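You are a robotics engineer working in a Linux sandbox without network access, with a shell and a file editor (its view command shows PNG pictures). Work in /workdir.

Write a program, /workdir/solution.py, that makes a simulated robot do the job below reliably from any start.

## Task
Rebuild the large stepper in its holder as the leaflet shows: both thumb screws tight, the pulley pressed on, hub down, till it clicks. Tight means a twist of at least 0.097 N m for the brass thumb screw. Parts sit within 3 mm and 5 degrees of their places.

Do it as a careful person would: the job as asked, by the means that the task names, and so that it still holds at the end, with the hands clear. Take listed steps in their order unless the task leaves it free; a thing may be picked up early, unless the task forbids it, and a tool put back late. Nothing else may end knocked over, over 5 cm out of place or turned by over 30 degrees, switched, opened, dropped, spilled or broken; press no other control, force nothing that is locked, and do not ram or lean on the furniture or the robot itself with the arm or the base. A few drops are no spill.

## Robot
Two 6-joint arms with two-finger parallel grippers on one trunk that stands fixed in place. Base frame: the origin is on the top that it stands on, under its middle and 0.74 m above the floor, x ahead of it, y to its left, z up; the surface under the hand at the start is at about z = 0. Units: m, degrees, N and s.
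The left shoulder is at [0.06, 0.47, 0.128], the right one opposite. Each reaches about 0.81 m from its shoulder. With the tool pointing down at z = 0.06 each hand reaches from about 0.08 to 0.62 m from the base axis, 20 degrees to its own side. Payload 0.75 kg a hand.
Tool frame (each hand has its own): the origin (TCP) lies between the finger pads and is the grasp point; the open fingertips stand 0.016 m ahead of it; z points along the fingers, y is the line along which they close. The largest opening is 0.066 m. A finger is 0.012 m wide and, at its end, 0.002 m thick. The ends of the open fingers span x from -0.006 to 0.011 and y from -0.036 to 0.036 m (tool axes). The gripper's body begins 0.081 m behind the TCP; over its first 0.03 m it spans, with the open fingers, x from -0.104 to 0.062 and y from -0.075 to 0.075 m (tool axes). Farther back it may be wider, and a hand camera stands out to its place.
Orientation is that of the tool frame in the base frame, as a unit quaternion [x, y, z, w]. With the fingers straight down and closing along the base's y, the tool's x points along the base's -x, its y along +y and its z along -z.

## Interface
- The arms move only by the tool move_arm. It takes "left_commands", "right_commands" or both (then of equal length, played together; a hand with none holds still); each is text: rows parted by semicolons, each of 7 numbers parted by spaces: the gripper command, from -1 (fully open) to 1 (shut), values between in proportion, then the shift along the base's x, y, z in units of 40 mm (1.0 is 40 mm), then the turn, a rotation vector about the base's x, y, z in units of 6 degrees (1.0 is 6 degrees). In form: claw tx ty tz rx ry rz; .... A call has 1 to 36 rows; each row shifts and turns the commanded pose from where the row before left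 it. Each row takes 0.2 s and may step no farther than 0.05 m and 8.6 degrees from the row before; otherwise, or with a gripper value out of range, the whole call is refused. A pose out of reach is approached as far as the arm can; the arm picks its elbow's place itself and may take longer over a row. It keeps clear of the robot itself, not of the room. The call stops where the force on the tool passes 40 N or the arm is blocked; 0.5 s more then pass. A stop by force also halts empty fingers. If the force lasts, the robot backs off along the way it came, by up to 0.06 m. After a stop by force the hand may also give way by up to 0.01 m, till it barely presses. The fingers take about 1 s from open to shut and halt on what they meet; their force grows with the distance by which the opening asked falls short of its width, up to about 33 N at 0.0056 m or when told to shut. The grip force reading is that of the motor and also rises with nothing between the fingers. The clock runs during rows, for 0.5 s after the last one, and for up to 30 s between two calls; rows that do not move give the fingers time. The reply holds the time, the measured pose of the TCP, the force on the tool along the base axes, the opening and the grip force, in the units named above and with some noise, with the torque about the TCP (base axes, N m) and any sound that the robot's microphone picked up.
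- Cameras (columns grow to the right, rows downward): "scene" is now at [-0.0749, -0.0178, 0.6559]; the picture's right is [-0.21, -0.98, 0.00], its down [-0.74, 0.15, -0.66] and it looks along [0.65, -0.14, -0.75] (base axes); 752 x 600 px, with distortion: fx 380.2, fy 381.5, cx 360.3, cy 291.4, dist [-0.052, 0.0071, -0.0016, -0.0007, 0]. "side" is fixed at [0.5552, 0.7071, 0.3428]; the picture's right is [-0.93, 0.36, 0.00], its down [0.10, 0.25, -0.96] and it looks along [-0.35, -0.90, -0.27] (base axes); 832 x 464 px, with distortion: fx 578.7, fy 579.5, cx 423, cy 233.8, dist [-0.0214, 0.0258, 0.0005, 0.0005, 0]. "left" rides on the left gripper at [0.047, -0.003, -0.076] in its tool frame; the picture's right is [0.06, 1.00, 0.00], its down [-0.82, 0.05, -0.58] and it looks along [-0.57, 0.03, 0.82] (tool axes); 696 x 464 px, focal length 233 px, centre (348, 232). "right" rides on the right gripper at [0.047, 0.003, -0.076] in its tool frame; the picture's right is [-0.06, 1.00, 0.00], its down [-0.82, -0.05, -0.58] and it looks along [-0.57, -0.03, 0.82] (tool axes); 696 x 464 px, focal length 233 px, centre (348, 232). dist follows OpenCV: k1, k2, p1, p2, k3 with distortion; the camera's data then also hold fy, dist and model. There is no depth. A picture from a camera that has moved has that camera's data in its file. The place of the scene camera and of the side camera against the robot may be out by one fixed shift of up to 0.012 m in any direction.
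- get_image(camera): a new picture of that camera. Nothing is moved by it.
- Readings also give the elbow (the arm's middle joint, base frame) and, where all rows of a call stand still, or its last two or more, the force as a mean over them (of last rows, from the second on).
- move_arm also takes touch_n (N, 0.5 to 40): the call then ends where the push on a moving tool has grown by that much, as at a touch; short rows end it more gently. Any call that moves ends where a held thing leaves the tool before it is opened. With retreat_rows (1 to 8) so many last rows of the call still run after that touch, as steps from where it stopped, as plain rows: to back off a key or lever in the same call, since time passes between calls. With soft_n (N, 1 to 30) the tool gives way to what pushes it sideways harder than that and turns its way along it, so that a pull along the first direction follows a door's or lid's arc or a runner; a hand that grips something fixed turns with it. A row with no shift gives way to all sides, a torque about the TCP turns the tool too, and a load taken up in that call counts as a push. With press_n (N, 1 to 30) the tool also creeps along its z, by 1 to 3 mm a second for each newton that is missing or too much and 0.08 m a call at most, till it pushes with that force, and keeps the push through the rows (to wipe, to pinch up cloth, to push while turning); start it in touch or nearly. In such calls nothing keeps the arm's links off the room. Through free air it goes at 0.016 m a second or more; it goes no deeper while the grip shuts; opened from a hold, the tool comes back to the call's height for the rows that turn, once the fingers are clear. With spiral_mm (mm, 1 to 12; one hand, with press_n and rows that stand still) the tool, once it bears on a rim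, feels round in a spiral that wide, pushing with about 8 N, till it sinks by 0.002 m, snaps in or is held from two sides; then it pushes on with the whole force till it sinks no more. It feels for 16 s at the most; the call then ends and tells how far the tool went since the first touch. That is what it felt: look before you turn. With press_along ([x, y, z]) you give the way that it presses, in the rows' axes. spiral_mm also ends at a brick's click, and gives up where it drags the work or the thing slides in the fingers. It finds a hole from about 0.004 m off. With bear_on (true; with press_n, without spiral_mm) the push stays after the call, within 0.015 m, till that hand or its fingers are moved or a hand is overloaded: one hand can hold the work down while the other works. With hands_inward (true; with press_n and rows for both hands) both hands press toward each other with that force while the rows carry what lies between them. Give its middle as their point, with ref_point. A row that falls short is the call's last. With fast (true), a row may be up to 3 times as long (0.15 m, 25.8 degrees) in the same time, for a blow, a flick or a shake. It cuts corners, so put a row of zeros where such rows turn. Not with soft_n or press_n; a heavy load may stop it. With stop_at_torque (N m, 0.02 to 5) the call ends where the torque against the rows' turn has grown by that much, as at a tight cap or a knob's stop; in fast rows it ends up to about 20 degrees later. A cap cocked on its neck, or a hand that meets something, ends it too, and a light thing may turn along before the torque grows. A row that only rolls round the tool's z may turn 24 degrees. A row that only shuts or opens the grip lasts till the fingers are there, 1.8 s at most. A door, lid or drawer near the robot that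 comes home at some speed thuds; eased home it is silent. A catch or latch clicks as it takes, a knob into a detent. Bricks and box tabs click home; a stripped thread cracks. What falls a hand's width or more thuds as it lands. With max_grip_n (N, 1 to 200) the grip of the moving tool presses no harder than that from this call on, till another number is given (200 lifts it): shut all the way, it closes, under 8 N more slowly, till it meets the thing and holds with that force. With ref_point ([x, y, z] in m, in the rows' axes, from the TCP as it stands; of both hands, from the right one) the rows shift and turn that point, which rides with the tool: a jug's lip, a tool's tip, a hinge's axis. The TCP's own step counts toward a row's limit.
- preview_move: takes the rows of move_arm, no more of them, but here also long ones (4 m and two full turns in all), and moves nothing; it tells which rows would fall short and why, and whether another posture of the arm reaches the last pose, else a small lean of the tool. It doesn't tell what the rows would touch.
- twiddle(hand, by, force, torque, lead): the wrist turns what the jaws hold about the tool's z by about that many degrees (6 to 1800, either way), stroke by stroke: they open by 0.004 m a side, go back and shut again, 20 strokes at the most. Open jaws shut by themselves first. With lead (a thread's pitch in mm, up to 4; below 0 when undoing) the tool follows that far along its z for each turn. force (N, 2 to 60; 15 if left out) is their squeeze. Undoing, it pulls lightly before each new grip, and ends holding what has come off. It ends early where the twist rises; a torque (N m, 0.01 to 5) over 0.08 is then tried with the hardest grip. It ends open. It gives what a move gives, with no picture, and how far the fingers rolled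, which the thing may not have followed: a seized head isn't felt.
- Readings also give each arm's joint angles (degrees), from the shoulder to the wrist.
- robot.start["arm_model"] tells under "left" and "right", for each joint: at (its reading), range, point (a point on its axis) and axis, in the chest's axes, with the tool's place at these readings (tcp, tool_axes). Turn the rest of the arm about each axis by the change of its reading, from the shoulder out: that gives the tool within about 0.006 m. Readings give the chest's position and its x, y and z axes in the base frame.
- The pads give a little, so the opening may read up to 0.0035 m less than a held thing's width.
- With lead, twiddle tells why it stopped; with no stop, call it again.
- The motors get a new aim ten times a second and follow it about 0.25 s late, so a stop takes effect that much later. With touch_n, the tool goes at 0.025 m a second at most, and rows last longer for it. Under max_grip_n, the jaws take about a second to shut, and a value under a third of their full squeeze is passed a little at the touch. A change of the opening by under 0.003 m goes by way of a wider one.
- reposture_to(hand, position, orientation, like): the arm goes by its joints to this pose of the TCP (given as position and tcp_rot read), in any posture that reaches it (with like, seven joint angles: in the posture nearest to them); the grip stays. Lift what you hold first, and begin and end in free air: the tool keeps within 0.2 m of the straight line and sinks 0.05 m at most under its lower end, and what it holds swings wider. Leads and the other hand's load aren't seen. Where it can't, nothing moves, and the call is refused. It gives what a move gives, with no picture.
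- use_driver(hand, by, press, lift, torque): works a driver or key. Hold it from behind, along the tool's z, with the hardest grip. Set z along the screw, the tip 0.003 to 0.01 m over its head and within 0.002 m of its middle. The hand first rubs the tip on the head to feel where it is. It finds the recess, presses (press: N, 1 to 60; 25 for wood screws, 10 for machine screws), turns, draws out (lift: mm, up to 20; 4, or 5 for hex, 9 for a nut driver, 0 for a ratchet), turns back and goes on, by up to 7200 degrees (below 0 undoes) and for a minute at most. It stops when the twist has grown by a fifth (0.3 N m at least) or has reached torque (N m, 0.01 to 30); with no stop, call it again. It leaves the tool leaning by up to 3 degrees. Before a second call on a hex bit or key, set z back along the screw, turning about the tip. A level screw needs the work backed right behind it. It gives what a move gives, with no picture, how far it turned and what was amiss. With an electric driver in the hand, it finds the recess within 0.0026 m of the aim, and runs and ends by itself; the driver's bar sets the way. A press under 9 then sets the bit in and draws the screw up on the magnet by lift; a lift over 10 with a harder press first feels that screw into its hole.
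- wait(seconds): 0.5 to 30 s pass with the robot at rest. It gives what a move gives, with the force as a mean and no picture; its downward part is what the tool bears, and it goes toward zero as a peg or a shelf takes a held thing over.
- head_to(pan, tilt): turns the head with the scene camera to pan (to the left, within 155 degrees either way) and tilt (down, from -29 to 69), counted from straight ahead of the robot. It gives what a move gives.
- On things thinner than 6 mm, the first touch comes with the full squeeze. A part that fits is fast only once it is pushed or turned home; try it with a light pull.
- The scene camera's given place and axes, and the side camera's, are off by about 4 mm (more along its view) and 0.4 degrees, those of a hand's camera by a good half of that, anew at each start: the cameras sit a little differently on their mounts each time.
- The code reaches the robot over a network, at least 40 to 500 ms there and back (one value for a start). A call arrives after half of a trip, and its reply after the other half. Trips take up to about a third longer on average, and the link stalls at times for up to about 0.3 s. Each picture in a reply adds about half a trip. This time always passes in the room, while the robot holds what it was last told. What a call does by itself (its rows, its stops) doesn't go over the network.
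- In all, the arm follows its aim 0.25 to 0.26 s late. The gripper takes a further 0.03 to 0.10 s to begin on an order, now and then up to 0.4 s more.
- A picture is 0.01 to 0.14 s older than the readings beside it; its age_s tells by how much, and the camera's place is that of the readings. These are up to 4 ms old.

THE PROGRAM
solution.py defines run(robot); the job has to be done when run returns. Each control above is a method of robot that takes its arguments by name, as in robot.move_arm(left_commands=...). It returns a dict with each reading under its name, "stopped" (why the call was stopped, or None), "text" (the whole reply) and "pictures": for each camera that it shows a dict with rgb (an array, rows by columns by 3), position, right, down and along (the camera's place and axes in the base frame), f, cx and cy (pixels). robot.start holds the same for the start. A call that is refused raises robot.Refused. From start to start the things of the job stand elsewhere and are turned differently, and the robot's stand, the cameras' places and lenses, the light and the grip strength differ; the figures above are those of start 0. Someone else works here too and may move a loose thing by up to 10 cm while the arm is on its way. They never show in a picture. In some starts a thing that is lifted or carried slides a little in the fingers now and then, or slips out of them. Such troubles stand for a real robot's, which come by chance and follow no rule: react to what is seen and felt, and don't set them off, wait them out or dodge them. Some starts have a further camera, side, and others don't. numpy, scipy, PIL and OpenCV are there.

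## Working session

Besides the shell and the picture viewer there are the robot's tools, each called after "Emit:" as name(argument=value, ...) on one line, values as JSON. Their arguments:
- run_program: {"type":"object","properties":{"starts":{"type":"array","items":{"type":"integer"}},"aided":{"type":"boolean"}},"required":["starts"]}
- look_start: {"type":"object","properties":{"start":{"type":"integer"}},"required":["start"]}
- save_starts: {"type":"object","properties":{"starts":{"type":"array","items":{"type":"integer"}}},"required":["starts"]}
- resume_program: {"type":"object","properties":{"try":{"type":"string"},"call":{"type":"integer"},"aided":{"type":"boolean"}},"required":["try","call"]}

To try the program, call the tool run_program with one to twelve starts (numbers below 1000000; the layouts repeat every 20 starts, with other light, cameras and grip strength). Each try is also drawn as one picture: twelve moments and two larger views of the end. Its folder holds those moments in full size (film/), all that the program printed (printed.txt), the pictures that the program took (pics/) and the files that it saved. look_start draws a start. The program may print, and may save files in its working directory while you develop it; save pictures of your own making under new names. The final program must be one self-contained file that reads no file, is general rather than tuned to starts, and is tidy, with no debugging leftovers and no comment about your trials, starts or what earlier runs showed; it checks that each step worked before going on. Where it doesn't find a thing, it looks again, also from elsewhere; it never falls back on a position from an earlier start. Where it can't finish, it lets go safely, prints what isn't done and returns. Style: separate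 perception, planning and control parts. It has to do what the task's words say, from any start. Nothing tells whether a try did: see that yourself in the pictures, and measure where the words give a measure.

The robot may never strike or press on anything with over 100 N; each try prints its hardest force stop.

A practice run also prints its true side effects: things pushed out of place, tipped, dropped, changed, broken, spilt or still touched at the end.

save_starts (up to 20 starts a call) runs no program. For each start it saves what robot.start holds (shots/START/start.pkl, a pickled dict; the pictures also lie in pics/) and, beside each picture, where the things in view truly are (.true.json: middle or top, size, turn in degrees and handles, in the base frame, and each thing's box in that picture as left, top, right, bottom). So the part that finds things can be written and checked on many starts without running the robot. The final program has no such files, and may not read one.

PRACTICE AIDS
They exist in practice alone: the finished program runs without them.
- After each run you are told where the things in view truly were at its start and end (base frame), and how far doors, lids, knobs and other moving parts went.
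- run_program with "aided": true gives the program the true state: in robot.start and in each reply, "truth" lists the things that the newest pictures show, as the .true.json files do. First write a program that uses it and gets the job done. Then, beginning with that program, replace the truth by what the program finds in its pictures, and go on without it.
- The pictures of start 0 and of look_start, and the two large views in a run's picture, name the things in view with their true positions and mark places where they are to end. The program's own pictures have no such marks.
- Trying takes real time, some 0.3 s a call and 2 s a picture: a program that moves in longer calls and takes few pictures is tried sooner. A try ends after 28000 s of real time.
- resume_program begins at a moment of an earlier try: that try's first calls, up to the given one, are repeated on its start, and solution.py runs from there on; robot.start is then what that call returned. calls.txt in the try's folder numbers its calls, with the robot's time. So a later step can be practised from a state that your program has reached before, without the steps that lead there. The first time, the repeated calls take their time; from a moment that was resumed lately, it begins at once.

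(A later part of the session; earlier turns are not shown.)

```bash
cd /workdir && wc -l src/*.py && ls dev runs | head -120
```

```text
   108 src/a_geometry.py
   288 src/b_shapes.py
    48 src/c_kinematics.py
   205 src/d_edges.py
   192 src/e_belief.py
   182 src/f_eyes.py
   258 src/f_survey.py
   281 src/g_planning.py
   177 src/h_control.py
   560 src/j_job.py
  2299 total
dev:
__pycache__
base.py
bundle.py
creep.py
curves.py
drops.py
droptest.py
e1.py
e2.py
ed.py
err.pkl
err.py
err2.py
fing.py
fing2.py
fing3.py
fit3.py
fliptest.py
hooks.py
jit.py
kin.py
lagfit.py
lagfit2.py
leaftest.py
lib.py
mont.py
ov0.py
paint.py
plantest.py
pul.py
quant.py
ramp.py
ramp2.py
rottest.py
scr.py
screwfit.py
sdbg.py
seated_stats.py
shapefit.py
show.py
stest.py
t1.py
tau.py
tau2.py
truth_survey.py
tw2.py
twist_stats.py
twtest.py
x.py
x_collect.py
x_drop.py
x_lib.py
x_prep.py
x_probe.py
x_tight.py
zoom.py

runs:
002_start0
003_start17
004_start10
004_start13
005_start9
006_start1
006_start14
006_start8
007_start14
008_start14
009_start14
010_start1
010_start14
010_start2
010_start4
010_start6
010_start8
011_start1
011_start14
011_start15
011_start2
011_start4
011_start8
012_start1
012_start14
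012_start16
012_start2
012_start6
012_start8
013_start2
015_start200
015_start202
015_start203
015_start204
015_start207
015_start210
015_start211
015_start215
015_start218
015_start219
016_start300
016_start303
016_start307
016_start311
016_start314
016_start317
017_start301
017_start302
017_start304
017_start305
017_start306
017_start308
017_start309
017_start310
017_start312
017_start313
017_start314
017_start319
018_start306
019_start400
019_start403
```

```bash
cd /workdir && cat src/a_geometry.py src/b_shapes.py
```

```text
import functools
import itertools
from collections import Counter
from dataclasses import dataclass, field

import cv2
import numpy as np
from scipy.spatial import ConvexHull, cKDTree
from scipy.spatial.transform import Rotation

# =============================================================================
# Geometry. A pose is a 4x4 matrix; a twist is (shift in m, turn in rad).
# =============================================================================
MM = 1e-3
DEG = np.pi / 180
X, Y, Z = np.eye(3)


def pose(at=(0, 0, 0), axes=None):
    T = np.eye(4)
    T[:3, 3] = at
    if axes is not None:
        T[:3, :3] = axes
    return T


def turn(vector):
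    """The pose that turns about the origin by a rotation vector."""
    return pose(axes=cv2.Rodrigues(np.asarray(vector, float))[0])


def inverse(T):
    return pose(-T[:3, :3].T @ T[:3, 3], T[:3, :3].T)


def carry(T, points):
    return np.asarray(points) @ T[:3, :3].T + T[:3, 3]


def rotation_vector(R):
    return Rotation.from_matrix(R[:3, :3]).as_rotvec()


def from_twist(twist):
    return pose(twist[:3]) @ turn(twist[3:])


def to_twist(T):
    return np.r_[T[:3, 3], rotation_vector(T)]


def cross_matrix(v):
    return np.array([[0, -v[2], v[1]], [v[2], 0, -v[0]], [-v[1], v[0], 0]])


def adjoint(T):
    """Maps a twist given in the frame T to the same twist in T's parent frame."""
    R = T[:3, :3]
    return np.block([[R, cross_matrix(T[:3, 3]) @ R], [np.zeros((3, 3)), R]])


def spread(shift_mm, turn_deg):
    """Covariance of a twist, from standard deviations (one number or three each)."""
    return np.diag(np.r_[np.ones(3) * shift_mm * MM, np.ones(3) * turn_deg * DEG] ** 2)


def unit(v):
    return np.asarray(v) / max(np.linalg.norm(v), 1e-12)


def angle_between(a, b):
    return np.arccos(np.clip(unit(a) @ unit(b), -1, 1))


def swing(a, b):
    """The shortest turn that takes direction a to direction b."""
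    return turn(unit(np.cross(a, b)) * angle_between(a, b))


def yaw_of(T):
    return np.arctan2(T[1, 0] - T[0, 1], T[0, 0] + T[1, 1])


def tilt_of(T):
    return angle_between(T[:3, 2], Z)


def is_upright(T):
    return tilt_of(T) < 35 * DEG


def wrap(angle, period=2 * np.pi):
    return (angle + period / 2) % period - period / 2


def standing(x, y, z, yaw=0.0):
    return pose((x, y, z)) @ turn(Z * yaw)


def blend(A, B, share):
    """The pose that share of the straight way from A to B."""
    spin = turn(rotation_vector(B @ inverse(A)) * share)
    return pose(A[:3, 3] + share * (B[:3, 3] - A[:3, 3]), (spin @ A)[:3, :3])


def turned_about(T, point, vector):
    """The move, in the frame T, that turns it about a point by a rotation vector (both in T's parent frame)."""
    return inverse(T) @ pose(point) @ turn(vector) @ pose(-np.asarray(point)) @ T


# =============================================================================
# Shapes of the things. Sizes are written in mm; z is a part's axis, from its foot.
# =============================================================================
def circle(radius, centre=(0, 0), count=40):
    """An outline: points, counter-clockwise, and their outward normals."""
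    a = (np.arange(count) + 0.5) * 2 * np.pi / count
    normals = np.c_[np.cos(a), np.sin(a)]
    return normals * radius + centre, normals


def rectangle(width, depth, corner=0.0, centre=(0, 0), count=14):
    points, normals = [], []
    half = np.array([width, depth]) / 2 - corner
    for side in range(4):
        normal = np.round([np.cos(side * np.pi / 2), np.sin(side * np.pi / 2)])
        along = np.array([-normal[1], normal[0]])
        for s in (np.arange(count) + 0.5) * 2 / count - 1:
            points.append((normal + along * s) * half + normal * corner)
            normals.append(normal)
        for a in np.array([15, 45, 75] if corner else []) * DEG:
            outward = normal * np.cos(a) + along * np.sin(a)
            points.append((normal + along) * half + outward * corner)
            normals.append(outward)
    return np.array(points) + centre, np.array(normals)


@dataclass
class Edges:
    """Points on the edges that a camera should see, in a shape's frame."""
    points: np.ndarray
    tangents: np.ndarray
    outward: np.ndarray     # for the rim of a dark hole the way out of it, else zero
    weights: np.ndarray
    curve: np.ndarray       # which edge each point belongs to

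    def __getitem__(self, keep):
        return Edges(*(values[keep] for values in vars(self).values()))


class Shape:
    """A rigid thing made of convex bodies, with the edges that show in pictures."""

    def __init__(self):
        self.curves, self.walls, self.blocks, self.skin = [], [], [], []

    def line(self, start, end, count=12, weight=1.0):
        start, end = np.array(start) * MM, np.array(end) * MM
        points = start + np.outer((np.arange(count) + 0.5) / count, end - start)
        self.curves.append((points, np.tile(unit(end - start), (count, 1)), 0 * points, np.full(count, weight)))

    def rim(self, outline, z, weight=1.0, dark=False):
        points, normals = outline
        zero = np.zeros(len(points))
        self.curves.append((np.c_[points, zero + z] * MM, np.c_[-normals[:, 1], normals[:, 0], zero],
                            np.c_[normals, zero] * dark, zero + weight))

    def solid(self, corners, faces=None):
        """A convex body that hides what is behind it."""
        corners = np.array(corners) * MM
        faces = ConvexHull(corners).equations[:, :3] if faces is None else faces
        faces = np.unique(np.round(faces, 3), axis=0)
        self.blocks.append(np.c_[faces, (corners @ faces.T).max(axis=0)])
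        self.skin.append(corners)

    def block(self, outline, low, high):
        points, normals = outline
        self.solid(np.vstack([np.c_[points, np.full(len(points), z)] for z in (low, high)]),
                   np.vstack([np.c_[normals, np.zeros(len(normals))], Z, -Z]))

    def prism(self, outline, low, high, top=1.0, foot=1.0, wall=1.0):
        """A block with its upper rim, lower rim and sides as edges of the given weights."""
        self.block(outline, low, high)
        for z, weight in ((high, top), (low, foot)):
            if weight:
                self.rim(outline, z, weight)
        if wall:
            count = int(np.clip((high - low) / 2, 3, 16))
            heights = low + (high - low) * (np.arange(count) + 0.5) / count
            self.walls.append((outline[0] * MM, outline[1], heights * MM, wall))

    def edges(self, eye):
        """All edges as seen from the point eye, the outlines of round sides included."""
        curves = list(self.curves)
        for points, normals, heights, weight in self.walls:
            facing = ((eye[:2] - points) * normals).sum(axis=1)
            following = np.roll(facing, -1)
            for side in (facing > 0) & (following <= 0), (facing <= 0) & (following > 0):
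                i = int(np.argmax(side))
                share = facing[i] / (facing[i] - following[i]) if side[i] else 0.0
                foot = points[i] + share * (points[(i + 1) % len(points)] - points[i])
                line = np.c_[np.tile(foot, (len(heights), 1)), heights]
                curves.append((line, np.tile(Z, (len(heights), 1)), 0 * line, np.full(len(heights), weight * side[i])))
        numbers = np.repeat(np.arange(len(curves)), [len(c[0]) for c in curves])
        return Edges(*(np.concatenate(column) for column in zip(*curves)), numbers)

    def hides(self, points, eye, margin):
        """Which points lie behind the shape, grown by margin, as seen from eye."""
        hidden = np.zeros(len(points), bool)
        for planes in self.blocks:
            near = planes[:, :3] @ eye - planes[:, 3] - margin
            far = points @ planes[:, :3].T - planes[:, 3] - margin
            crossing = near / np.where(np.abs(near - far) < 1e-12, 1e-12, near - far)
            enter = np.where(near > 0, np.where(far < 0, crossing, 2.0), 0.0).max(axis=1)
            leave = np.where((near <= 0) & (far > 0), crossing, 1.0).min(axis=1)
            hidden |= enter < leave
        return hidden


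MOTOR_WIDTH = 56.4
SCREW_HOLES = ((21.65, 21.65), (-21.65, -21.65))
ROTOR_LENGTH = 56.5     # over both bearings
FINGERTIP = 16.7    # ahead of the TCP
FULL_OPENING = 66 * MM
BOARD_HEIGHT = 9 * MM


def holder_shape():
    shape = Shape()
    plate, top, outer, inner, chamfer, gap = 12, 16.6, 36.1, 29.3, 30.3, 11.1
    shape.prism(rectangle(130, 110, 4.6, count=22), 0, plate - 0.2, foot=0.5, wall=0)
    wall, middle, stub = outer - inner, (outer + inner) / 2, (outer + gap) / 2
    for width, depth, centre in ((wall, 2 * outer, (middle, 0)), (wall, 2 * outer, (-middle, 0)),
                                 (2 * outer, wall, (0, middle)), (outer - gap, wall, (stub, -middle)),
                                 (outer - gap, wall, (-stub, -middle))):
        shape.block(rectangle(width, depth, centre=centre, count=2), plate, top)
    for half, z, weight in ((outer, top, 1), (outer, plate, 1), (inner, plate, 1), (chamfer, top, 0.5)):
        corners = [(gap, -half), (half, -half), (half, half), (-half, half), (-half, -half), (-gap, -half)]
        for a, b, count in zip(corners, corners[1:], (6, 18, 18, 18, 6)):
            shape.line((*a, z), (*b, z), count, weight)
    for x, z in itertools.product((gap, -gap), (plate, top)):
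        shape.line((x, -inner, z), (x, -outer, z), 2, 0.5)
    return shape


def housing_shape(low, high):
    """The square body that both caps and the stator have, with its two screw holes."""
    shape = Shape()
    shape.prism(rectangle(MOTOR_WIDTH, MOTOR_WIDTH, 5), low, high, foot=0.6)
    for hole, z in itertools.product(SCREW_HOLES, (low, high)):
        shape.rim(circle(2.85, hole, 16), z, 2, dark=True)
    return shape


def rear_cap_shape():
    shape = housing_shape(0, 16)
    for radius, z, weight in ((24.7, 17.6, 0.5), (21, 18.6, 0.5), (13.3, 16, 1)):
        shape.rim(circle(radius), z, weight)
    shape.prism(rectangle(18.2, 7, centre=(0, -MOTOR_WIDTH / 2 - 3.5), count=5), 3.6, 9.5, top=2, foot=0.5, wall=0)
    return shape


def stator_shape():
    shape = housing_shape(0.3, 40)
    for z in 0.3, 40:
        shape.rim(circle(25), z)
    return shape


def front_cap_shape():
    shape = housing_shape(2.5, 18.4)
    shape.prism(circle(19), 18.4, 20.15, top=0.7, foot=0, wall=0)
    shape.rim(circle(5.65, count=20), 20.15, dark=True)
    for radius, z, weight in ((24.7, 0.9, 0.5), (21, 0, 0.5), (13.3, 2.5, 1)):
        shape.rim(circle(radius), z, weight)
    return shape


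def rotor_shape():
    shape = Shape()
    for radius, low, high in ((12.8, 0, 8), (16, 13.9, 44.3), (12.8, 48.7, 56.5), (5.15, 56.5, 67.7), (3.15, 67.7, 85)):
        shape.prism(circle(radius, count=32 if radius > 6 else 20), low, high)
    for radius in 11, 6.8:
        shape.rim(circle(radius, count=24), ROTOR_LENGTH)
    return shape


def pulley_shape():
    shape = Shape()
    shape.prism(circle(11), 0, 9)
    shape.prism(circle(9.6), 9, 18, top=0, foot=0, wall=0.3)
    shape.prism(circle(11), 18, 19, foot=0, wall=0)
    for z in 0, 19:
        shape.rim(circle(3.4, count=20), z, dark=True)
    return shape


def screw_shape(in_sleeve=False):
    shape = Shape()
    if in_sleeve:
        shape.prism(circle(6.9, count=16), 0, 34, foot=0.5)
    shape.prism(circle(2.48, count=12), 34 * in_sleeve, 62, top=0, foot=2 * (not in_sleeve))
    shape.prism(circle(5.05, count=16), 62, 67, top=0)
    shape.prism(circle(7.43, count=24), 67, 79, top=0)
    shape.rim(circle(7.25, count=24), 79)
    return shape


def sleeve_shape():
    shape = Shape()
    shape.prism(circle(6.9, count=16), 0, 34)
    return shape


def finger_section(opening, side, back):
    """The corners (mm, tool frame) of a finger's cross-section, that far back from its tip."""
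    across = opening / MM / 2 + np.array([0.101 * back - 0.12, 0.473 * back + 1.38])
    return np.array([(x, side * y, FINGERTIP - back) for x in (-1.77 - 0.362 * back, 8.15 + 0.19 * back) for y in across])


def fingers_shape(opening):
    shape = Shape()
    for side in (1, -1):
        far_inner, far_outer, near_inner, near_outer = np.moveaxis(
            [finger_section(opening, side, back) for back in (0, 3, 30, 55, 75)], 1, 0)
        shape.line(far_inner[0], near_inner[0] - X, 8, 2)
        shape.line(far_inner[1], far_inner[3], 30)
        shape.line(near_outer[1], near_outer[2], 24)
        shape.solid(np.vstack([finger_section(opening, side, back) for back in (0, 62)]))
        root = finger_section(opening, side, 75)
        shape.solid([(x, y, z) for x in (-30, 33) for y in root[:2, 1] for z in (-47, -80)])
    return shape


@dataclass(frozen=True, eq=False)
class Kind:
    """What is known of a sort of part beforehand. Lengths in mm."""
    name: str
    shape: Shape
    height: float
    symmetry: int           # how many times it looks the same in one turn; 0 for a round part
    waist: float            # the height of its bulk's middle
    girth: float            # and its width there
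    seat: float = 0.0       # how high its foot lies in the finished motor, over the holder's foot
    gates: tuple = ()       # the heights over its seat at which it has to enter something
    play: float = 0.0       # how far off the middle of its seat it may sit
    width: float = 0.0      # across which the fingers take it from above
    grip: tuple = ()        # the lowest and highest point of the side that they take then
    mass: float = 0.0       # kg, roughly

    def middle(self, T):
        return carry(T, Z * self.waist * MM)

    @property
    def end_for_end(self):
        """The turn that leaves its bulk where it is, with the other end up."""
        return pose(Z * 2 * self.waist * MM) @ turn(X * np.pi)

    def alike(self, A, B):
        """Whether two poses are about the same. Which end of a round part is which isn't told by its outline."""
        off = inverse(A) @ B
        if not self.symmetry:
            return abs(off[2, 2]) > np.cos(30 * DEG)
        return tilt_of(off) < 30 * DEG and abs(wrap(yaw_of(off), 2 * np.pi / self.symmetry)) < 30 * DEG

    def rest(self, tipped=0.0):
        """Its pose on a level floor with its middle over the origin, when tipped about its y by a multiple of 90 degrees."""
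        height = abs(np.sin(tipped)) * self.girth / 2 + np.cos(tipped) * (self.waist - self.height * (np.cos(tipped) < 0))
        if self is SCREW:
            tipped *= 0.953     # its point lies on the floor too
        return pose(Z * height * MM) @ turn(Y * tipped) @ pose(-Z * self.waist * MM)

    def on_table(self, point, yaw, tipped=0.0):
        """A resting pose with its middle over a point, between the table's height and a board's."""
        return standing(*point[:2], (self is not HOLDER) * BOARD_HEIGHT / 2, yaw) @ self.rest(tipped)

    def resting_doubt(self, T, across_mm, yaw_deg):
        """How far it may be from T, when it rests about so somewhere on the table."""
        lean = 0.05 if self is HOLDER else 7 if self.symmetry or tilt_of(T) > 45 * DEG else 2
        level = adjoint(pose(Z * self.waist * MM, T[:3, :3].T))
        return level @ spread((across_mm, across_mm, 0.05 if self is HOLDER else 4.5), (lean, lean, yaw_deg)) @ level.T


HOLDER = Kind("holder", holder_shape(), 17, 1, 15, 72)
REAR_CAP = Kind("rear end cap", rear_cap_shape(), 18.5, 1, 8, MOTOR_WIDTH,
                seat=12, gates=(4.8,), play=0.7, width=MOTOR_WIDTH, grip=(7.5, 16), mass=0.09)
STATOR = Kind("stator", stator_shape(), 40, 2, 20.15, MOTOR_WIDTH,
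              seat=28, gates=(2.5,), play=0.2, width=MOTOR_WIDTH, grip=(24, 40), mass=0.48)
ROTOR = Kind("rotor", rotor_shape(), 85, 0, 28.65, 32,
             seat=21, gates=(47, 30.6, 7), play=0.2, width=10.2, grip=(59.5, 67.5), mass=0.18)
FRONT_CAP = Kind("front end cap", front_cap_shape(), 20, 2, 10.45, MOTOR_WIDTH,
                 seat=65.5, gates=(40.5, 12, 2.5), play=0.2, width=MOTOR_WIDTH, grip=(8, 18), mass=0.09)
SCREW = Kind("thumb screw", screw_shape(), 79, 0, 73, 14.8,
             seat=22, gates=(62, 46, 6), play=0.3, width=14.8, grip=(69, 79), mass=0.03)
PULLEY = Kind("pulley", pulley_shape(), 19, 0, 9.5, 22,
              seat=87.5, gates=(18.5,), play=0.1, width=22, grip=(4, 19), mass=0.02)
SLEEVED_SCREW, SLEEVE = screw_shape(in_sleeve=True), sleeve_shape()
```

```bash
cd /workdir && cat src/c_kinematics.py src/d_edges.py src/e_belief.py
```

```text
# =============================================================================
# Kinematics. Joints: base, shoulder, elbow, forearm roll, wrist pitch, wrist roll.
# =============================================================================
class Linkage:
    """One arm's links, taken from the robot's own model. Both arms count their turns alike."""

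    def __init__(self, model, chest):
        points = np.array(model["point"])
        self.shoulder = points[1] + chest
        upper, fore = points[3] - points[1], points[5] - points[3]
        self.upper, self.fore = np.linalg.norm(upper), np.linalg.norm(fore)
        self.hand = np.linalg.norm(np.array(model["tcp"]) - points[5])
        outward = unit(fore * [1, 1, 0])
        self.crank = np.arctan2(upper @ outward, upper[2]) - model["at"][1] * DEG
        self.limits = np.array(model["range"])[[0, 1, 3, 4, 5, 6]] * DEG

    def frames(self, q):
        """The tool's pose, each joint's axis and a point on each."""
        base = turn(Z * q[0])[:3, :3]
        lean = q[1] + self.crank
        elbow = self.shoulder + base @ np.array([np.sin(lean), 0, np.cos(lean)]) * self.upper
        fore = base @ (turn(Y * (q[1] + q[2])) @ turn(Z * q[3]))[:3, :3]
        wrist = elbow + fore[:, 2] * self.fore
        tool = fore @ (turn(Y * q[4]) @ turn(Z * q[5]))[:3, :3]
        axes = np.array([Z, base[:, 1], base[:, 1], fore[:, 2], fore[:, 1], tool[:, 2]])
        points = np.array([self.shoulder, self.shoulder, elbow, wrist, wrist, wrist])
        return pose(wrist + tool[:, 2] * self.hand, tool), axes, points

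    def forward(self, q):
        return self.frames(q)[0]

    def jacobian(self, q):
        """The tool's twist, in its own frame, for a turn of each joint."""
        T, axes, points = self.frames(q)
        return np.hstack([np.cross(axes, T[:3, 3] - points) @ T[:3, :3], axes @ T[:3, :3]]).T

    def solve(self, T):
        """Joint angles for a pose with the elbow up and the wrist bent down. Out of reach: the arm stretched."""
        x, y, z = T[:3, 3] - T[:3, 2] * self.hand - self.shoulder
        heading, out = np.arctan2(y, x), np.hypot(x, y)
        cosine = (out ** 2 + z ** 2 - self.upper ** 2 - self.fore ** 2) / (2 * self.upper * self.fore)
        bend = np.arccos(np.clip(cosine, -1, 1))
        lean = np.arctan2(out, z) - np.arctan2(self.fore * np.sin(bend), self.upper + self.fore * np.cos(bend))
        W = (turn(Z * heading) @ turn(Y * (lean + bend)))[:3, :3].T @ T[:3, :3]
        return np.array([heading, lean - self.crank, bend + self.crank, np.arctan2(W[1, 2], W[0, 2]),
                         np.arccos(np.clip(W[2, 2], -1, 1)), np.arctan2(W[2, 1], -W[2, 0])])


# =============================================================================
# Perception, part 1: fitting a shape's edges to a picture
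# =============================================================================
class View:
    """A picture as a pinhole camera would take it. `place` is the camera's pose as given."""

    def __init__(self, picture):
        rgb = np.asarray(picture["rgb"])
        self.focal = float(picture["f"])
        self.centre = np.array([picture["cx"], picture["cy"]], float) - 0.5
        if picture.get("dist") is not None:
            rgb = self._undistorted(rgb, picture)
        axes = np.array([picture["right"], picture["down"], picture["along"]]).T
        self.place = pose(picture["position"], Rotation.from_matrix(axes).as_matrix())
        self.rgb = rgb.astype(np.float32)
        grey = self.rgb.mean(axis=2)
        red, green, blue = np.moveaxis(self.rgb, 2, 0)
        colour = [cv2.GaussianBlur(c, (0, 0), 0.9) for c in ((red - blue) * 0.9, (green - (red + blue) / 2) * 0.9)]
        self.tones = np.dstack([cv2.GaussianBlur(grey, (0, 0), 0.6), *colour])
        grain = np.median(np.abs(cv2.Sobel(self.tones[..., 0], cv2.CV_32F, 1, 0) / 8))
        self.faint = 1.2 + 2.0 * grain      # the slope of an edge that counts for half
        self.size = np.array(grey.shape[::-1])

    def _undistorted(self, rgb, picture):
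        given = np.array([[self.focal, 0, self.centre[0]], [0, picture.get("fy", self.focal), self.centre[1]], [0, 0, 1]])
        wanted = given.copy()
        wanted[1, 1] = self.focal
        maps = cv2.initUndistortRectifyMap(given, np.array(picture["dist"], float), None, wanted,
                                           rgb.shape[1::-1], cv2.CV_32FC1)
        return cv2.remap(rgb, *maps, cv2.INTER_CUBIC, borderMode=cv2.BORDER_REPLICATE)

    def project(self, points):
        """Pixels of points given in the camera's frame."""
        points = np.asarray(points)
        return points[..., :2] / np.maximum(points[..., 2:], 1e-3) * self.focal + self.centre

    def ray(self, pixel):
        return unit(np.r_[(np.asarray(pixel) - self.centre) / self.focal, 1])

    def holds(self, pixels, border=3):
        return ((pixels > border) & (pixels < self.size - 1 - border)).all(axis=-1)

    def sample(self, image, pixels):
        pixels = pixels.astype(np.float32)
        return cv2.remap(image, pixels[..., 0], pixels[..., 1], cv2.INTER_LINEAR, borderMode=cv2.BORDER_REPLICATE)


@dataclass
class Trace:
    """The visible edges of a shape, drawn into a picture."""
    edges: Edges
    pixels: np.ndarray
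    normals: np.ndarray     # across the edge, in the picture
    motion: np.ndarray      # pixels moved per twist of the shape, N x 2 x 6
    weights: np.ndarray
    dark: np.ndarray        # true where the picture must get brighter along the normal
    index: np.ndarray


def trace(view, shape, T, screens=()):
    """Draws a shape with pose T in the camera's frame; screens are (shape, pose, margin) that may hide it."""
    eye = inverse(T)[:3, 3]
    edges = shape.edges(eye)
    points = carry(T, edges.points)
    keep = (edges.weights > 0) & (points[:, 2] > 0.02) & view.holds(view.project(points))
    keep[keep] = ~shape.hides(edges.points[keep], eye, -0.25 * MM)
    for screen, place, margin in screens:
        back = inverse(place)
        keep[keep] = ~screen.hides(carry(back, points[keep]), back[:3, 3], margin)
    edges, points = edges[keep], points[keep]
    lens = np.zeros((len(points), 2, 3))
    lens[:, 0, 0] = lens[:, 1, 1] = 1
    lens[:, :, 2] = -points[:, :2] / points[:, 2:]
    lens = lens * (view.focal / points[:, 2, None, None]) @ T[:3, :3]
    along = np.einsum("nij,nj->ni", lens, edges.tangents)
    stretch = np.linalg.norm(along, axis=1) + 1e-9
    normals = np.c_[along[:, 1], -along[:, 0]] / stretch[:, None]
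    side = (np.einsum("nij,nj->ni", lens, edges.outward) * normals).sum(axis=1)
    normals[side < 0] *= -1
    motion = np.concatenate([lens, np.cross(edges.points[:, None], lens)], axis=2)
    pixels = view.project(points)
    weights = edges.weights * np.clip(2.5 * stretch * points[:, 2] / view.focal, 0, 1)
    return Trace(edges, pixels, normals, motion, weights * distinctness(pixels, normals, edges.curve),
                 side != 0, np.flatnonzero(keep))


def distinctness(pixels, normals, curve):
    """Lowers the weight of points that crowd each other or lie next to another, parallel edge."""
    result = np.ones(len(pixels))
    if len(pixels) < 2:
        return result
    i, j = cKDTree(pixels).query_pairs(6.0, output_type="ndarray").T
    gap = pixels[j] - pixels[i]
    rival = ((curve[i] != curve[j]) & (np.abs((normals[i] * normals[j]).sum(axis=1)) > 0.9)
             & (np.abs((gap * normals[i]).sum(axis=1)) < 2.2))
    result[np.r_[i[rival], j[rival]]] = 0.25
    crowd = np.clip(1 - np.linalg.norm(gap, axis=1) / 3, 0, 1) * (curve[i] == curve[j])
    return result / (1 + np.bincount(np.r_[i, j], np.r_[crowd, crowd], len(pixels)))


def edge_candidates(view, drawn, reach, count=4):
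    """The strongest steps of tone across each edge point: their offsets (px) and how sure each is."""
    offsets = np.arange(-reach - 1.0, reach + 1.01, 0.5)
    across = drawn.pixels[:, None] + offsets[None, :, None] * drawn.normals[:, None]
    sideways = drawn.normals[:, None, ::-1] * [1, -1]
    profile = sum(view.sample(view.tones, across + s * sideways) for s in (-1.0, 0.0, 1.0)) / 3
    slope = profile[:, 2:] - profile[:, :-2]
    strength = np.linalg.norm(slope, axis=2)
    strength[drawn.dark] = np.maximum(slope[drawn.dark, :, 0], 0)
    before, here, after = strength[:, :-2], strength[:, 1:-1], strength[:, 2:]
    peak = (here > before) & (here >= after)
    found = offsets[2:-2] + 0.25 * (after - before) / np.maximum(2 * here - before - after, 1e-6) * peak
    sure = peak * here ** 2 / (here ** 2 + view.faint ** 2)
    sure *= np.sqrt(here / np.maximum(here.max(axis=1, keepdims=True), 1e-6))
    best = np.argsort(-sure, axis=1)[:, :count]
    return np.take_along_axis(found, best, 1), np.take_along_axis(sure, best, 1)


@dataclass
class Fit:
    """A shape's pose in the camera's frame, and how well the picture bears it out."""
    T: np.ndarray
    covariance: np.ndarray      # of a twist in the shape's frame, the prior included
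    information: np.ndarray     # the picture's part alone
    support: float              # the share of the visible edges that the picture shows
    visible: float              # the weight of the visible edges
    surprise: float             # distance from the prior, in standard deviations
    pull: np.ndarray = field(default=None, repr=False)      # information times the picture's own offset from T


EDGE_NOISE = 0.8    # px; more than the scatter, since neighbouring points err alike


def fit_edges(view, shape, prior, covariance, start=None, screens=(), reaches=(8, 4, 2.5)):
    """Refines a pose, from start, against the picture and a Gaussian prior."""
    T = prior if start is None else start
    stiffness = np.linalg.inv(covariance)
    information, pull, support, visible = np.zeros((6, 6)), np.zeros(6), 0.0, 0.0
    for reach in reaches:
        drawn = trace(view, shape, T, screens)
        if len(drawn.pixels) < 6:
            support = visible = 0.0
            break
        found, sure = edge_candidates(view, drawn, reach)
        J = np.einsum("ni,nij->nj", drawn.normals, drawn.motion)
        towards_prior = to_twist(inverse(T) @ prior)
        step = np.zeros(6)
        for width in np.geomspace(reach / 2, reach / 5, 7):
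            closeness = sure * np.exp(-0.5 * ((found - (J @ step)[:, None]) / width) ** 2)
            share = closeness / (closeness.sum(axis=1, keepdims=True) + 0.25)
            weights = drawn.weights[:, None] * share / max(EDGE_NOISE, width) ** 2
            information = J.T @ (J * weights.sum(axis=1)[:, None])
            pull = J.T @ (weights * found).sum(axis=1)
            step = np.linalg.solve(information + stiffness, pull + stiffness @ towards_prior)
        T = T @ from_twist(step)
        pull = pull - information @ step
        miss = found - (J @ step)[:, None]
        visible = drawn.weights.sum()
        support = drawn.weights @ (np.sqrt(sure) * np.exp(-0.5 * (miss / 0.7) ** 2)).max(axis=1) / visible
    offset = to_twist(inverse(prior) @ T)
    return Fit(T, np.linalg.inv(information + stiffness), information, support, visible,
               np.sqrt(offset @ stiffness @ offset), pull)


def slope_maps(view):
    """How sure an edge is at each pixel, for eight directions of its normal: any edge, and dark to bright."""
    if not hasattr(view, "slopes"):
        gx, gy = (cv2.Sobel(view.tones, cv2.CV_32F, *order) / 8 for order in ((1, 0), (0, 1)))
        xx, xy, yy = ((a * b).sum(axis=2) for a, b in ((gx, gx), (gx, gy), (gy, gy)))
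        scale = xx + yy + np.float32(2 * view.faint) ** 2
        plain, rising = [], []
        for a in np.arange(8) * np.pi / 8:
            c, s = np.float32(np.cos(a)), np.float32(np.sin(a))
            power = c * c * xx + 2 * c * s * xy + s * s * yy
            plain.append(cv2.GaussianBlur((2 * power - xx - yy) / scale, (0, 0), 0.8))
            rising.append(cv2.GaussianBlur((c * gx[..., 0] + s * gy[..., 0]) / np.sqrt(scale), (0, 0), 0.8))
        view.slopes = np.stack(plain + rising)
    return view.slopes


def search_shifts(view, shape, T, reach, screens=(), step_px=2.0):
    """Slides a shape across the line of sight by up to reach (m). Gives the best score and pose."""
    drawn = trace(view, shape, T, screens)
    if drawn.weights.sum() < 6:
        return 0.0, T
    chosen = np.flatnonzero(drawn.weights > 0.1)
    chosen = chosen[::len(chosen) // 160 + 1]
    sight = unit(T[:3, :3].T @ T[:3, 3])
    first = unit(np.cross(sight, Y if abs(sight[1]) < 0.9 else X))
    basis = np.array([first, np.cross(sight, first)])
    step = step_px * T[2, 3] / view.focal
    ticks = np.arange(-int(reach / step), int(reach / step) + 1) * step
    grid = np.stack(np.meshgrid(ticks, ticks), axis=-1).reshape(-1, 2)
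    shifts = grid[np.linalg.norm(grid, axis=1) <= reach + 1e-9] @ basis
    spots = drawn.pixels[chosen, :, None] + drawn.motion[chosen, :, :3] @ shifts.T
    u, v = (np.clip(spots[:, k] + 0.5, 0, view.size[k] - 1).astype(np.int32) for k in (0, 1))
    direction = np.round(np.arctan2(*drawn.normals[chosen].T[::-1]) / (np.pi / 8)).astype(int) % 16
    dark = drawn.dark[chosen]
    values = slope_maps(view)[(direction % 8 + 8 * dark)[:, None], v, u]
    weights = drawn.weights[chosen]
    scores = (weights * np.where(dark & (direction >= 8), -1, 1)) @ values / weights.sum()
    best = int(np.argmax(scores))
    return float(scores[best]), T @ pose(shifts[best])


# =============================================================================
# Perception, part 2: one Kalman filter for the arms' errors, the cameras and the things
# =============================================================================
@dataclass
class Estimate:
    """A pose, and its twist for each error of the filter's state."""
    T: np.ndarray
    J: np.ndarray

    def __matmul__(self, other):
        if isinstance(other, Estimate):
            return Estimate(self.T @ other.T, adjoint(inverse(other.T)) @ self.J + other.J)
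        return Estimate(self.T @ other, adjoint(inverse(other)) @ self.J)

    def inverse(self):
        return Estimate(inverse(self.T), -adjoint(self.T) @ self.J)


class Belief:
    """Named states, each a pose or six joint offsets, with their joint covariance."""
    SIZE = 6 * 20

    def __init__(self):
        self.values, self.slots = {}, {}
        self.P = np.zeros((self.SIZE, self.SIZE))

    def put(self, key, value, noise):
        """Sets a state. Given an Estimate, its error stays tied to the others."""
        slot = self.slots.setdefault(key, slice(6 * len(self.slots), 6 * len(self.slots) + 6))
        tied = isinstance(value, Estimate)
        change = np.eye(self.SIZE)
        change[slot] = value.J if tied else 0
        self.P = change @ self.P @ change.T
        self.P[slot, slot] += noise
        self.values[key] = value.T if tied else value

    def get(self, key):
        return Estimate(self.values[key], np.eye(self.SIZE)[self.slots[key]])

    def exact(self, T):
        return Estimate(T, np.zeros((6, self.SIZE)))

    def loosen(self, key, noise):
        self.P[self.slots[key], self.slots[key]] += noise

    def covariance(self, estimate):
        return estimate.J @ self.P @ estimate.J.T

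    def update(self, estimate, T, information, floor=np.zeros((6, 6)), pull=np.zeros(6)):
        """Takes in that the estimate was measured as T; floor is an error that the measurement can't get under."""
        soften = np.linalg.inv(np.eye(6) + information @ floor)
        pull = soften @ (information @ to_twist(inverse(estimate.T) @ T) + pull)
        information = soften @ information
        gain = self.P @ estimate.J.T @ np.linalg.inv(np.eye(6) + information @ self.covariance(estimate))
        step = gain @ pull
        self.P = self.P - gain @ information @ estimate.J @ self.P
        self.P = (self.P + self.P.T) / 2
        for key, slot in self.slots.items():
            value = self.values[key]
            self.values[key] = value + step[slot] if value.ndim == 1 else value @ from_twist(step[slot])


class Thing:
    """A part and where it is believed to be: on the table (no parent), in a hand or on another part."""

    def __init__(self, belief, kind):
        self.belief, self.kind = belief, kind
        self.shape, self.parent = kind.shape, None
        self.found = False          # there is a belief about where it is
        self.identified = False     # a hand's camera has seen it closely, and which way round it stands
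        self.guises = []            # till then, other shapes and poses (in its frame) that would look alike from afar
        self.strayed = False        # it has been lost, so it may lie anyhow
        self.tries = 0              # at its seat, since it was last taken up
        self.guided = False         # though it is held, it is deep in a bore

    @property
    def T(self):
        return self.estimate().T

    @property
    def held(self):
        return isinstance(self.parent, Hand)

    @property
    def seated(self):
        return isinstance(self.parent, Thing)

    @property
    def middle(self):
        return self.kind.middle(self.T)

    def estimate(self):
        own = self.belief.get(self)
        return own if self.parent is None else self.parent.estimate() @ own

    def set_loose(self, T, noise):
        self.parent, self.found, self.identified, self.guises = None, True, False, []
        self.belief.put(self, T, noise)

    def lose(self):
        self.attach(None, 0.0)
        self.found, self.identified, self.strayed = False, False, True

    def attach(self, parent, noise):
        """From now on it moves with the parent."""
        estimate = self.estimate()
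        self.belief.put(self, estimate if parent is None else parent.estimate().inverse() @ estimate, noise)
        self.parent, self.tries = parent, 0

    def freedom(self, shift_mm, turn_deg):
        """The covariance of a move of that size, in the ways that the thing can move where it is."""
        if self.held and self.guided:
            return spread((min(shift_mm, 0.5), min(shift_mm, 0.5), shift_mm), min(turn_deg, 1))
        if self.held:
            tips = adjoint(inverse(self.T) @ self.parent.T @ pose(Z * FINGERTIP * MM))
            return tips @ spread(shift_mm * np.array([1, 0.3, 1]), turn_deg * np.array([0.4, 1, 0.4])) @ tips.T
        if self.seated:
            return spread(shift_mm * self.kind.play * np.array([0.3, 0.3, 0]), (0, 0, turn_deg))
        if self.kind is HOLDER:
            return spread((shift_mm, shift_mm, 0), (0, 0, turn_deg))
        return spread(shift_mm, turn_deg)

    def slides(self):
        """Moves, in its own frame, that a held thing may have made: down, and round the line between the fingertips."""
        T, tips = self.T, self.parent.T @ pose(Z * FINGERTIP * MM)
        return [inverse(T) @ pose(-Z * drop * MM) @ tips @ turn(Y * swung * DEG) @ inverse(tips) @ T
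                for drop in (0, 4, 8, 13, 18, 24) for swung in ((0,) if self.guided else (0, -9, 9))]

    def loosen(self, shift_mm, turn_deg):
        """Allows that it has moved."""
        self.belief.loosen(self, self.freedom(shift_mm, turn_deg))

    def relabel(self, T):
        """Moves its frame, as when it turns out to stand another way round."""
        self.belief.put(self, self.belief.get(self) @ T, 0.0)


class Hand:
    """Where a hand and its camera truly are, for the joint angles that are read."""
    DRIFT = spread(0.9, 0.35)       # what the offsets don't explain
    DRIFT_SPAN = 30 * DEG           # the joints' travel over which that error is forgotten

    def __init__(self, belief, name, start):
        self.belief, self.name = belief, name
        self.linkage = Linkage(start["arm_model"][name], np.array(start["chest position"]))
        self.angles = self.linkage.solve(read_pose(start, name))
        self.opening = start[name + "_opening"]
        self.given_mount = inverse(read_pose(start, name)) @ View(start["pictures"][name]).place
        belief.put((name, "offsets"), np.zeros(6), np.diag(np.array([1.5, 1.0, 1.0, 3.0, 1.5, 3.0]) * DEG) ** 2)
        belief.put((name, "base"), np.eye(4), spread(3, 0.2))
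        belief.put((name, "tip"), np.eye(4), spread(1, 0.3))
        belief.put((name, "drift"), np.eye(4), self.DRIFT)
        belief.put((name, "mount"), self.given_mount, spread(2, 0.2))

    def state(self, what):
        return self.belief.get((self.name, what))

    @property
    def T(self):
        return self.estimate().T

    def estimate(self):
        offsets = self.state("offsets")
        angles = self.angles + offsets.T
        links = Estimate(self.linkage.forward(angles), self.linkage.jacobian(angles) @ offsets.J)
        return self.state("base") @ links @ self.state("tip") @ self.state("drift")

    def camera(self):
        return self.estimate() @ self.state("mount")

    def angles_for(self, T):
        """The joint angles that will be read when the tool truly is at T."""
        base, tip, drift, offsets = (self.belief.values[self.name, what] for what in ("base", "tip", "drift", "offsets"))
        return self.linkage.solve(inverse(base) @ T @ inverse(tip @ drift)) - offsets

    def pose_for(self, angles):
        base, tip, drift, offsets = (self.belief.values[self.name, what] for what in ("base", "tip", "drift", "offsets"))
        return base @ self.linkage.forward(angles + offsets) @ tip @ drift

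    def note_reading(self, T):
        angles = self.linkage.solve(T)
        kept = np.exp(-np.linalg.norm(angles - self.angles) / self.DRIFT_SPAN)
        drift = self.state("drift")
        self.belief.put((self.name, "drift"), Estimate(blend(np.eye(4), drift.T, kept), drift.J * kept),
                        self.DRIFT * (1 - kept ** 2) + spread(0.1, 0.04))
        self.angles = angles


def read_pose(reply, name):
    return pose(reply[name + "_position"], Rotation.from_quat(reply[name + "_tcp_rot"]).as_matrix())
```

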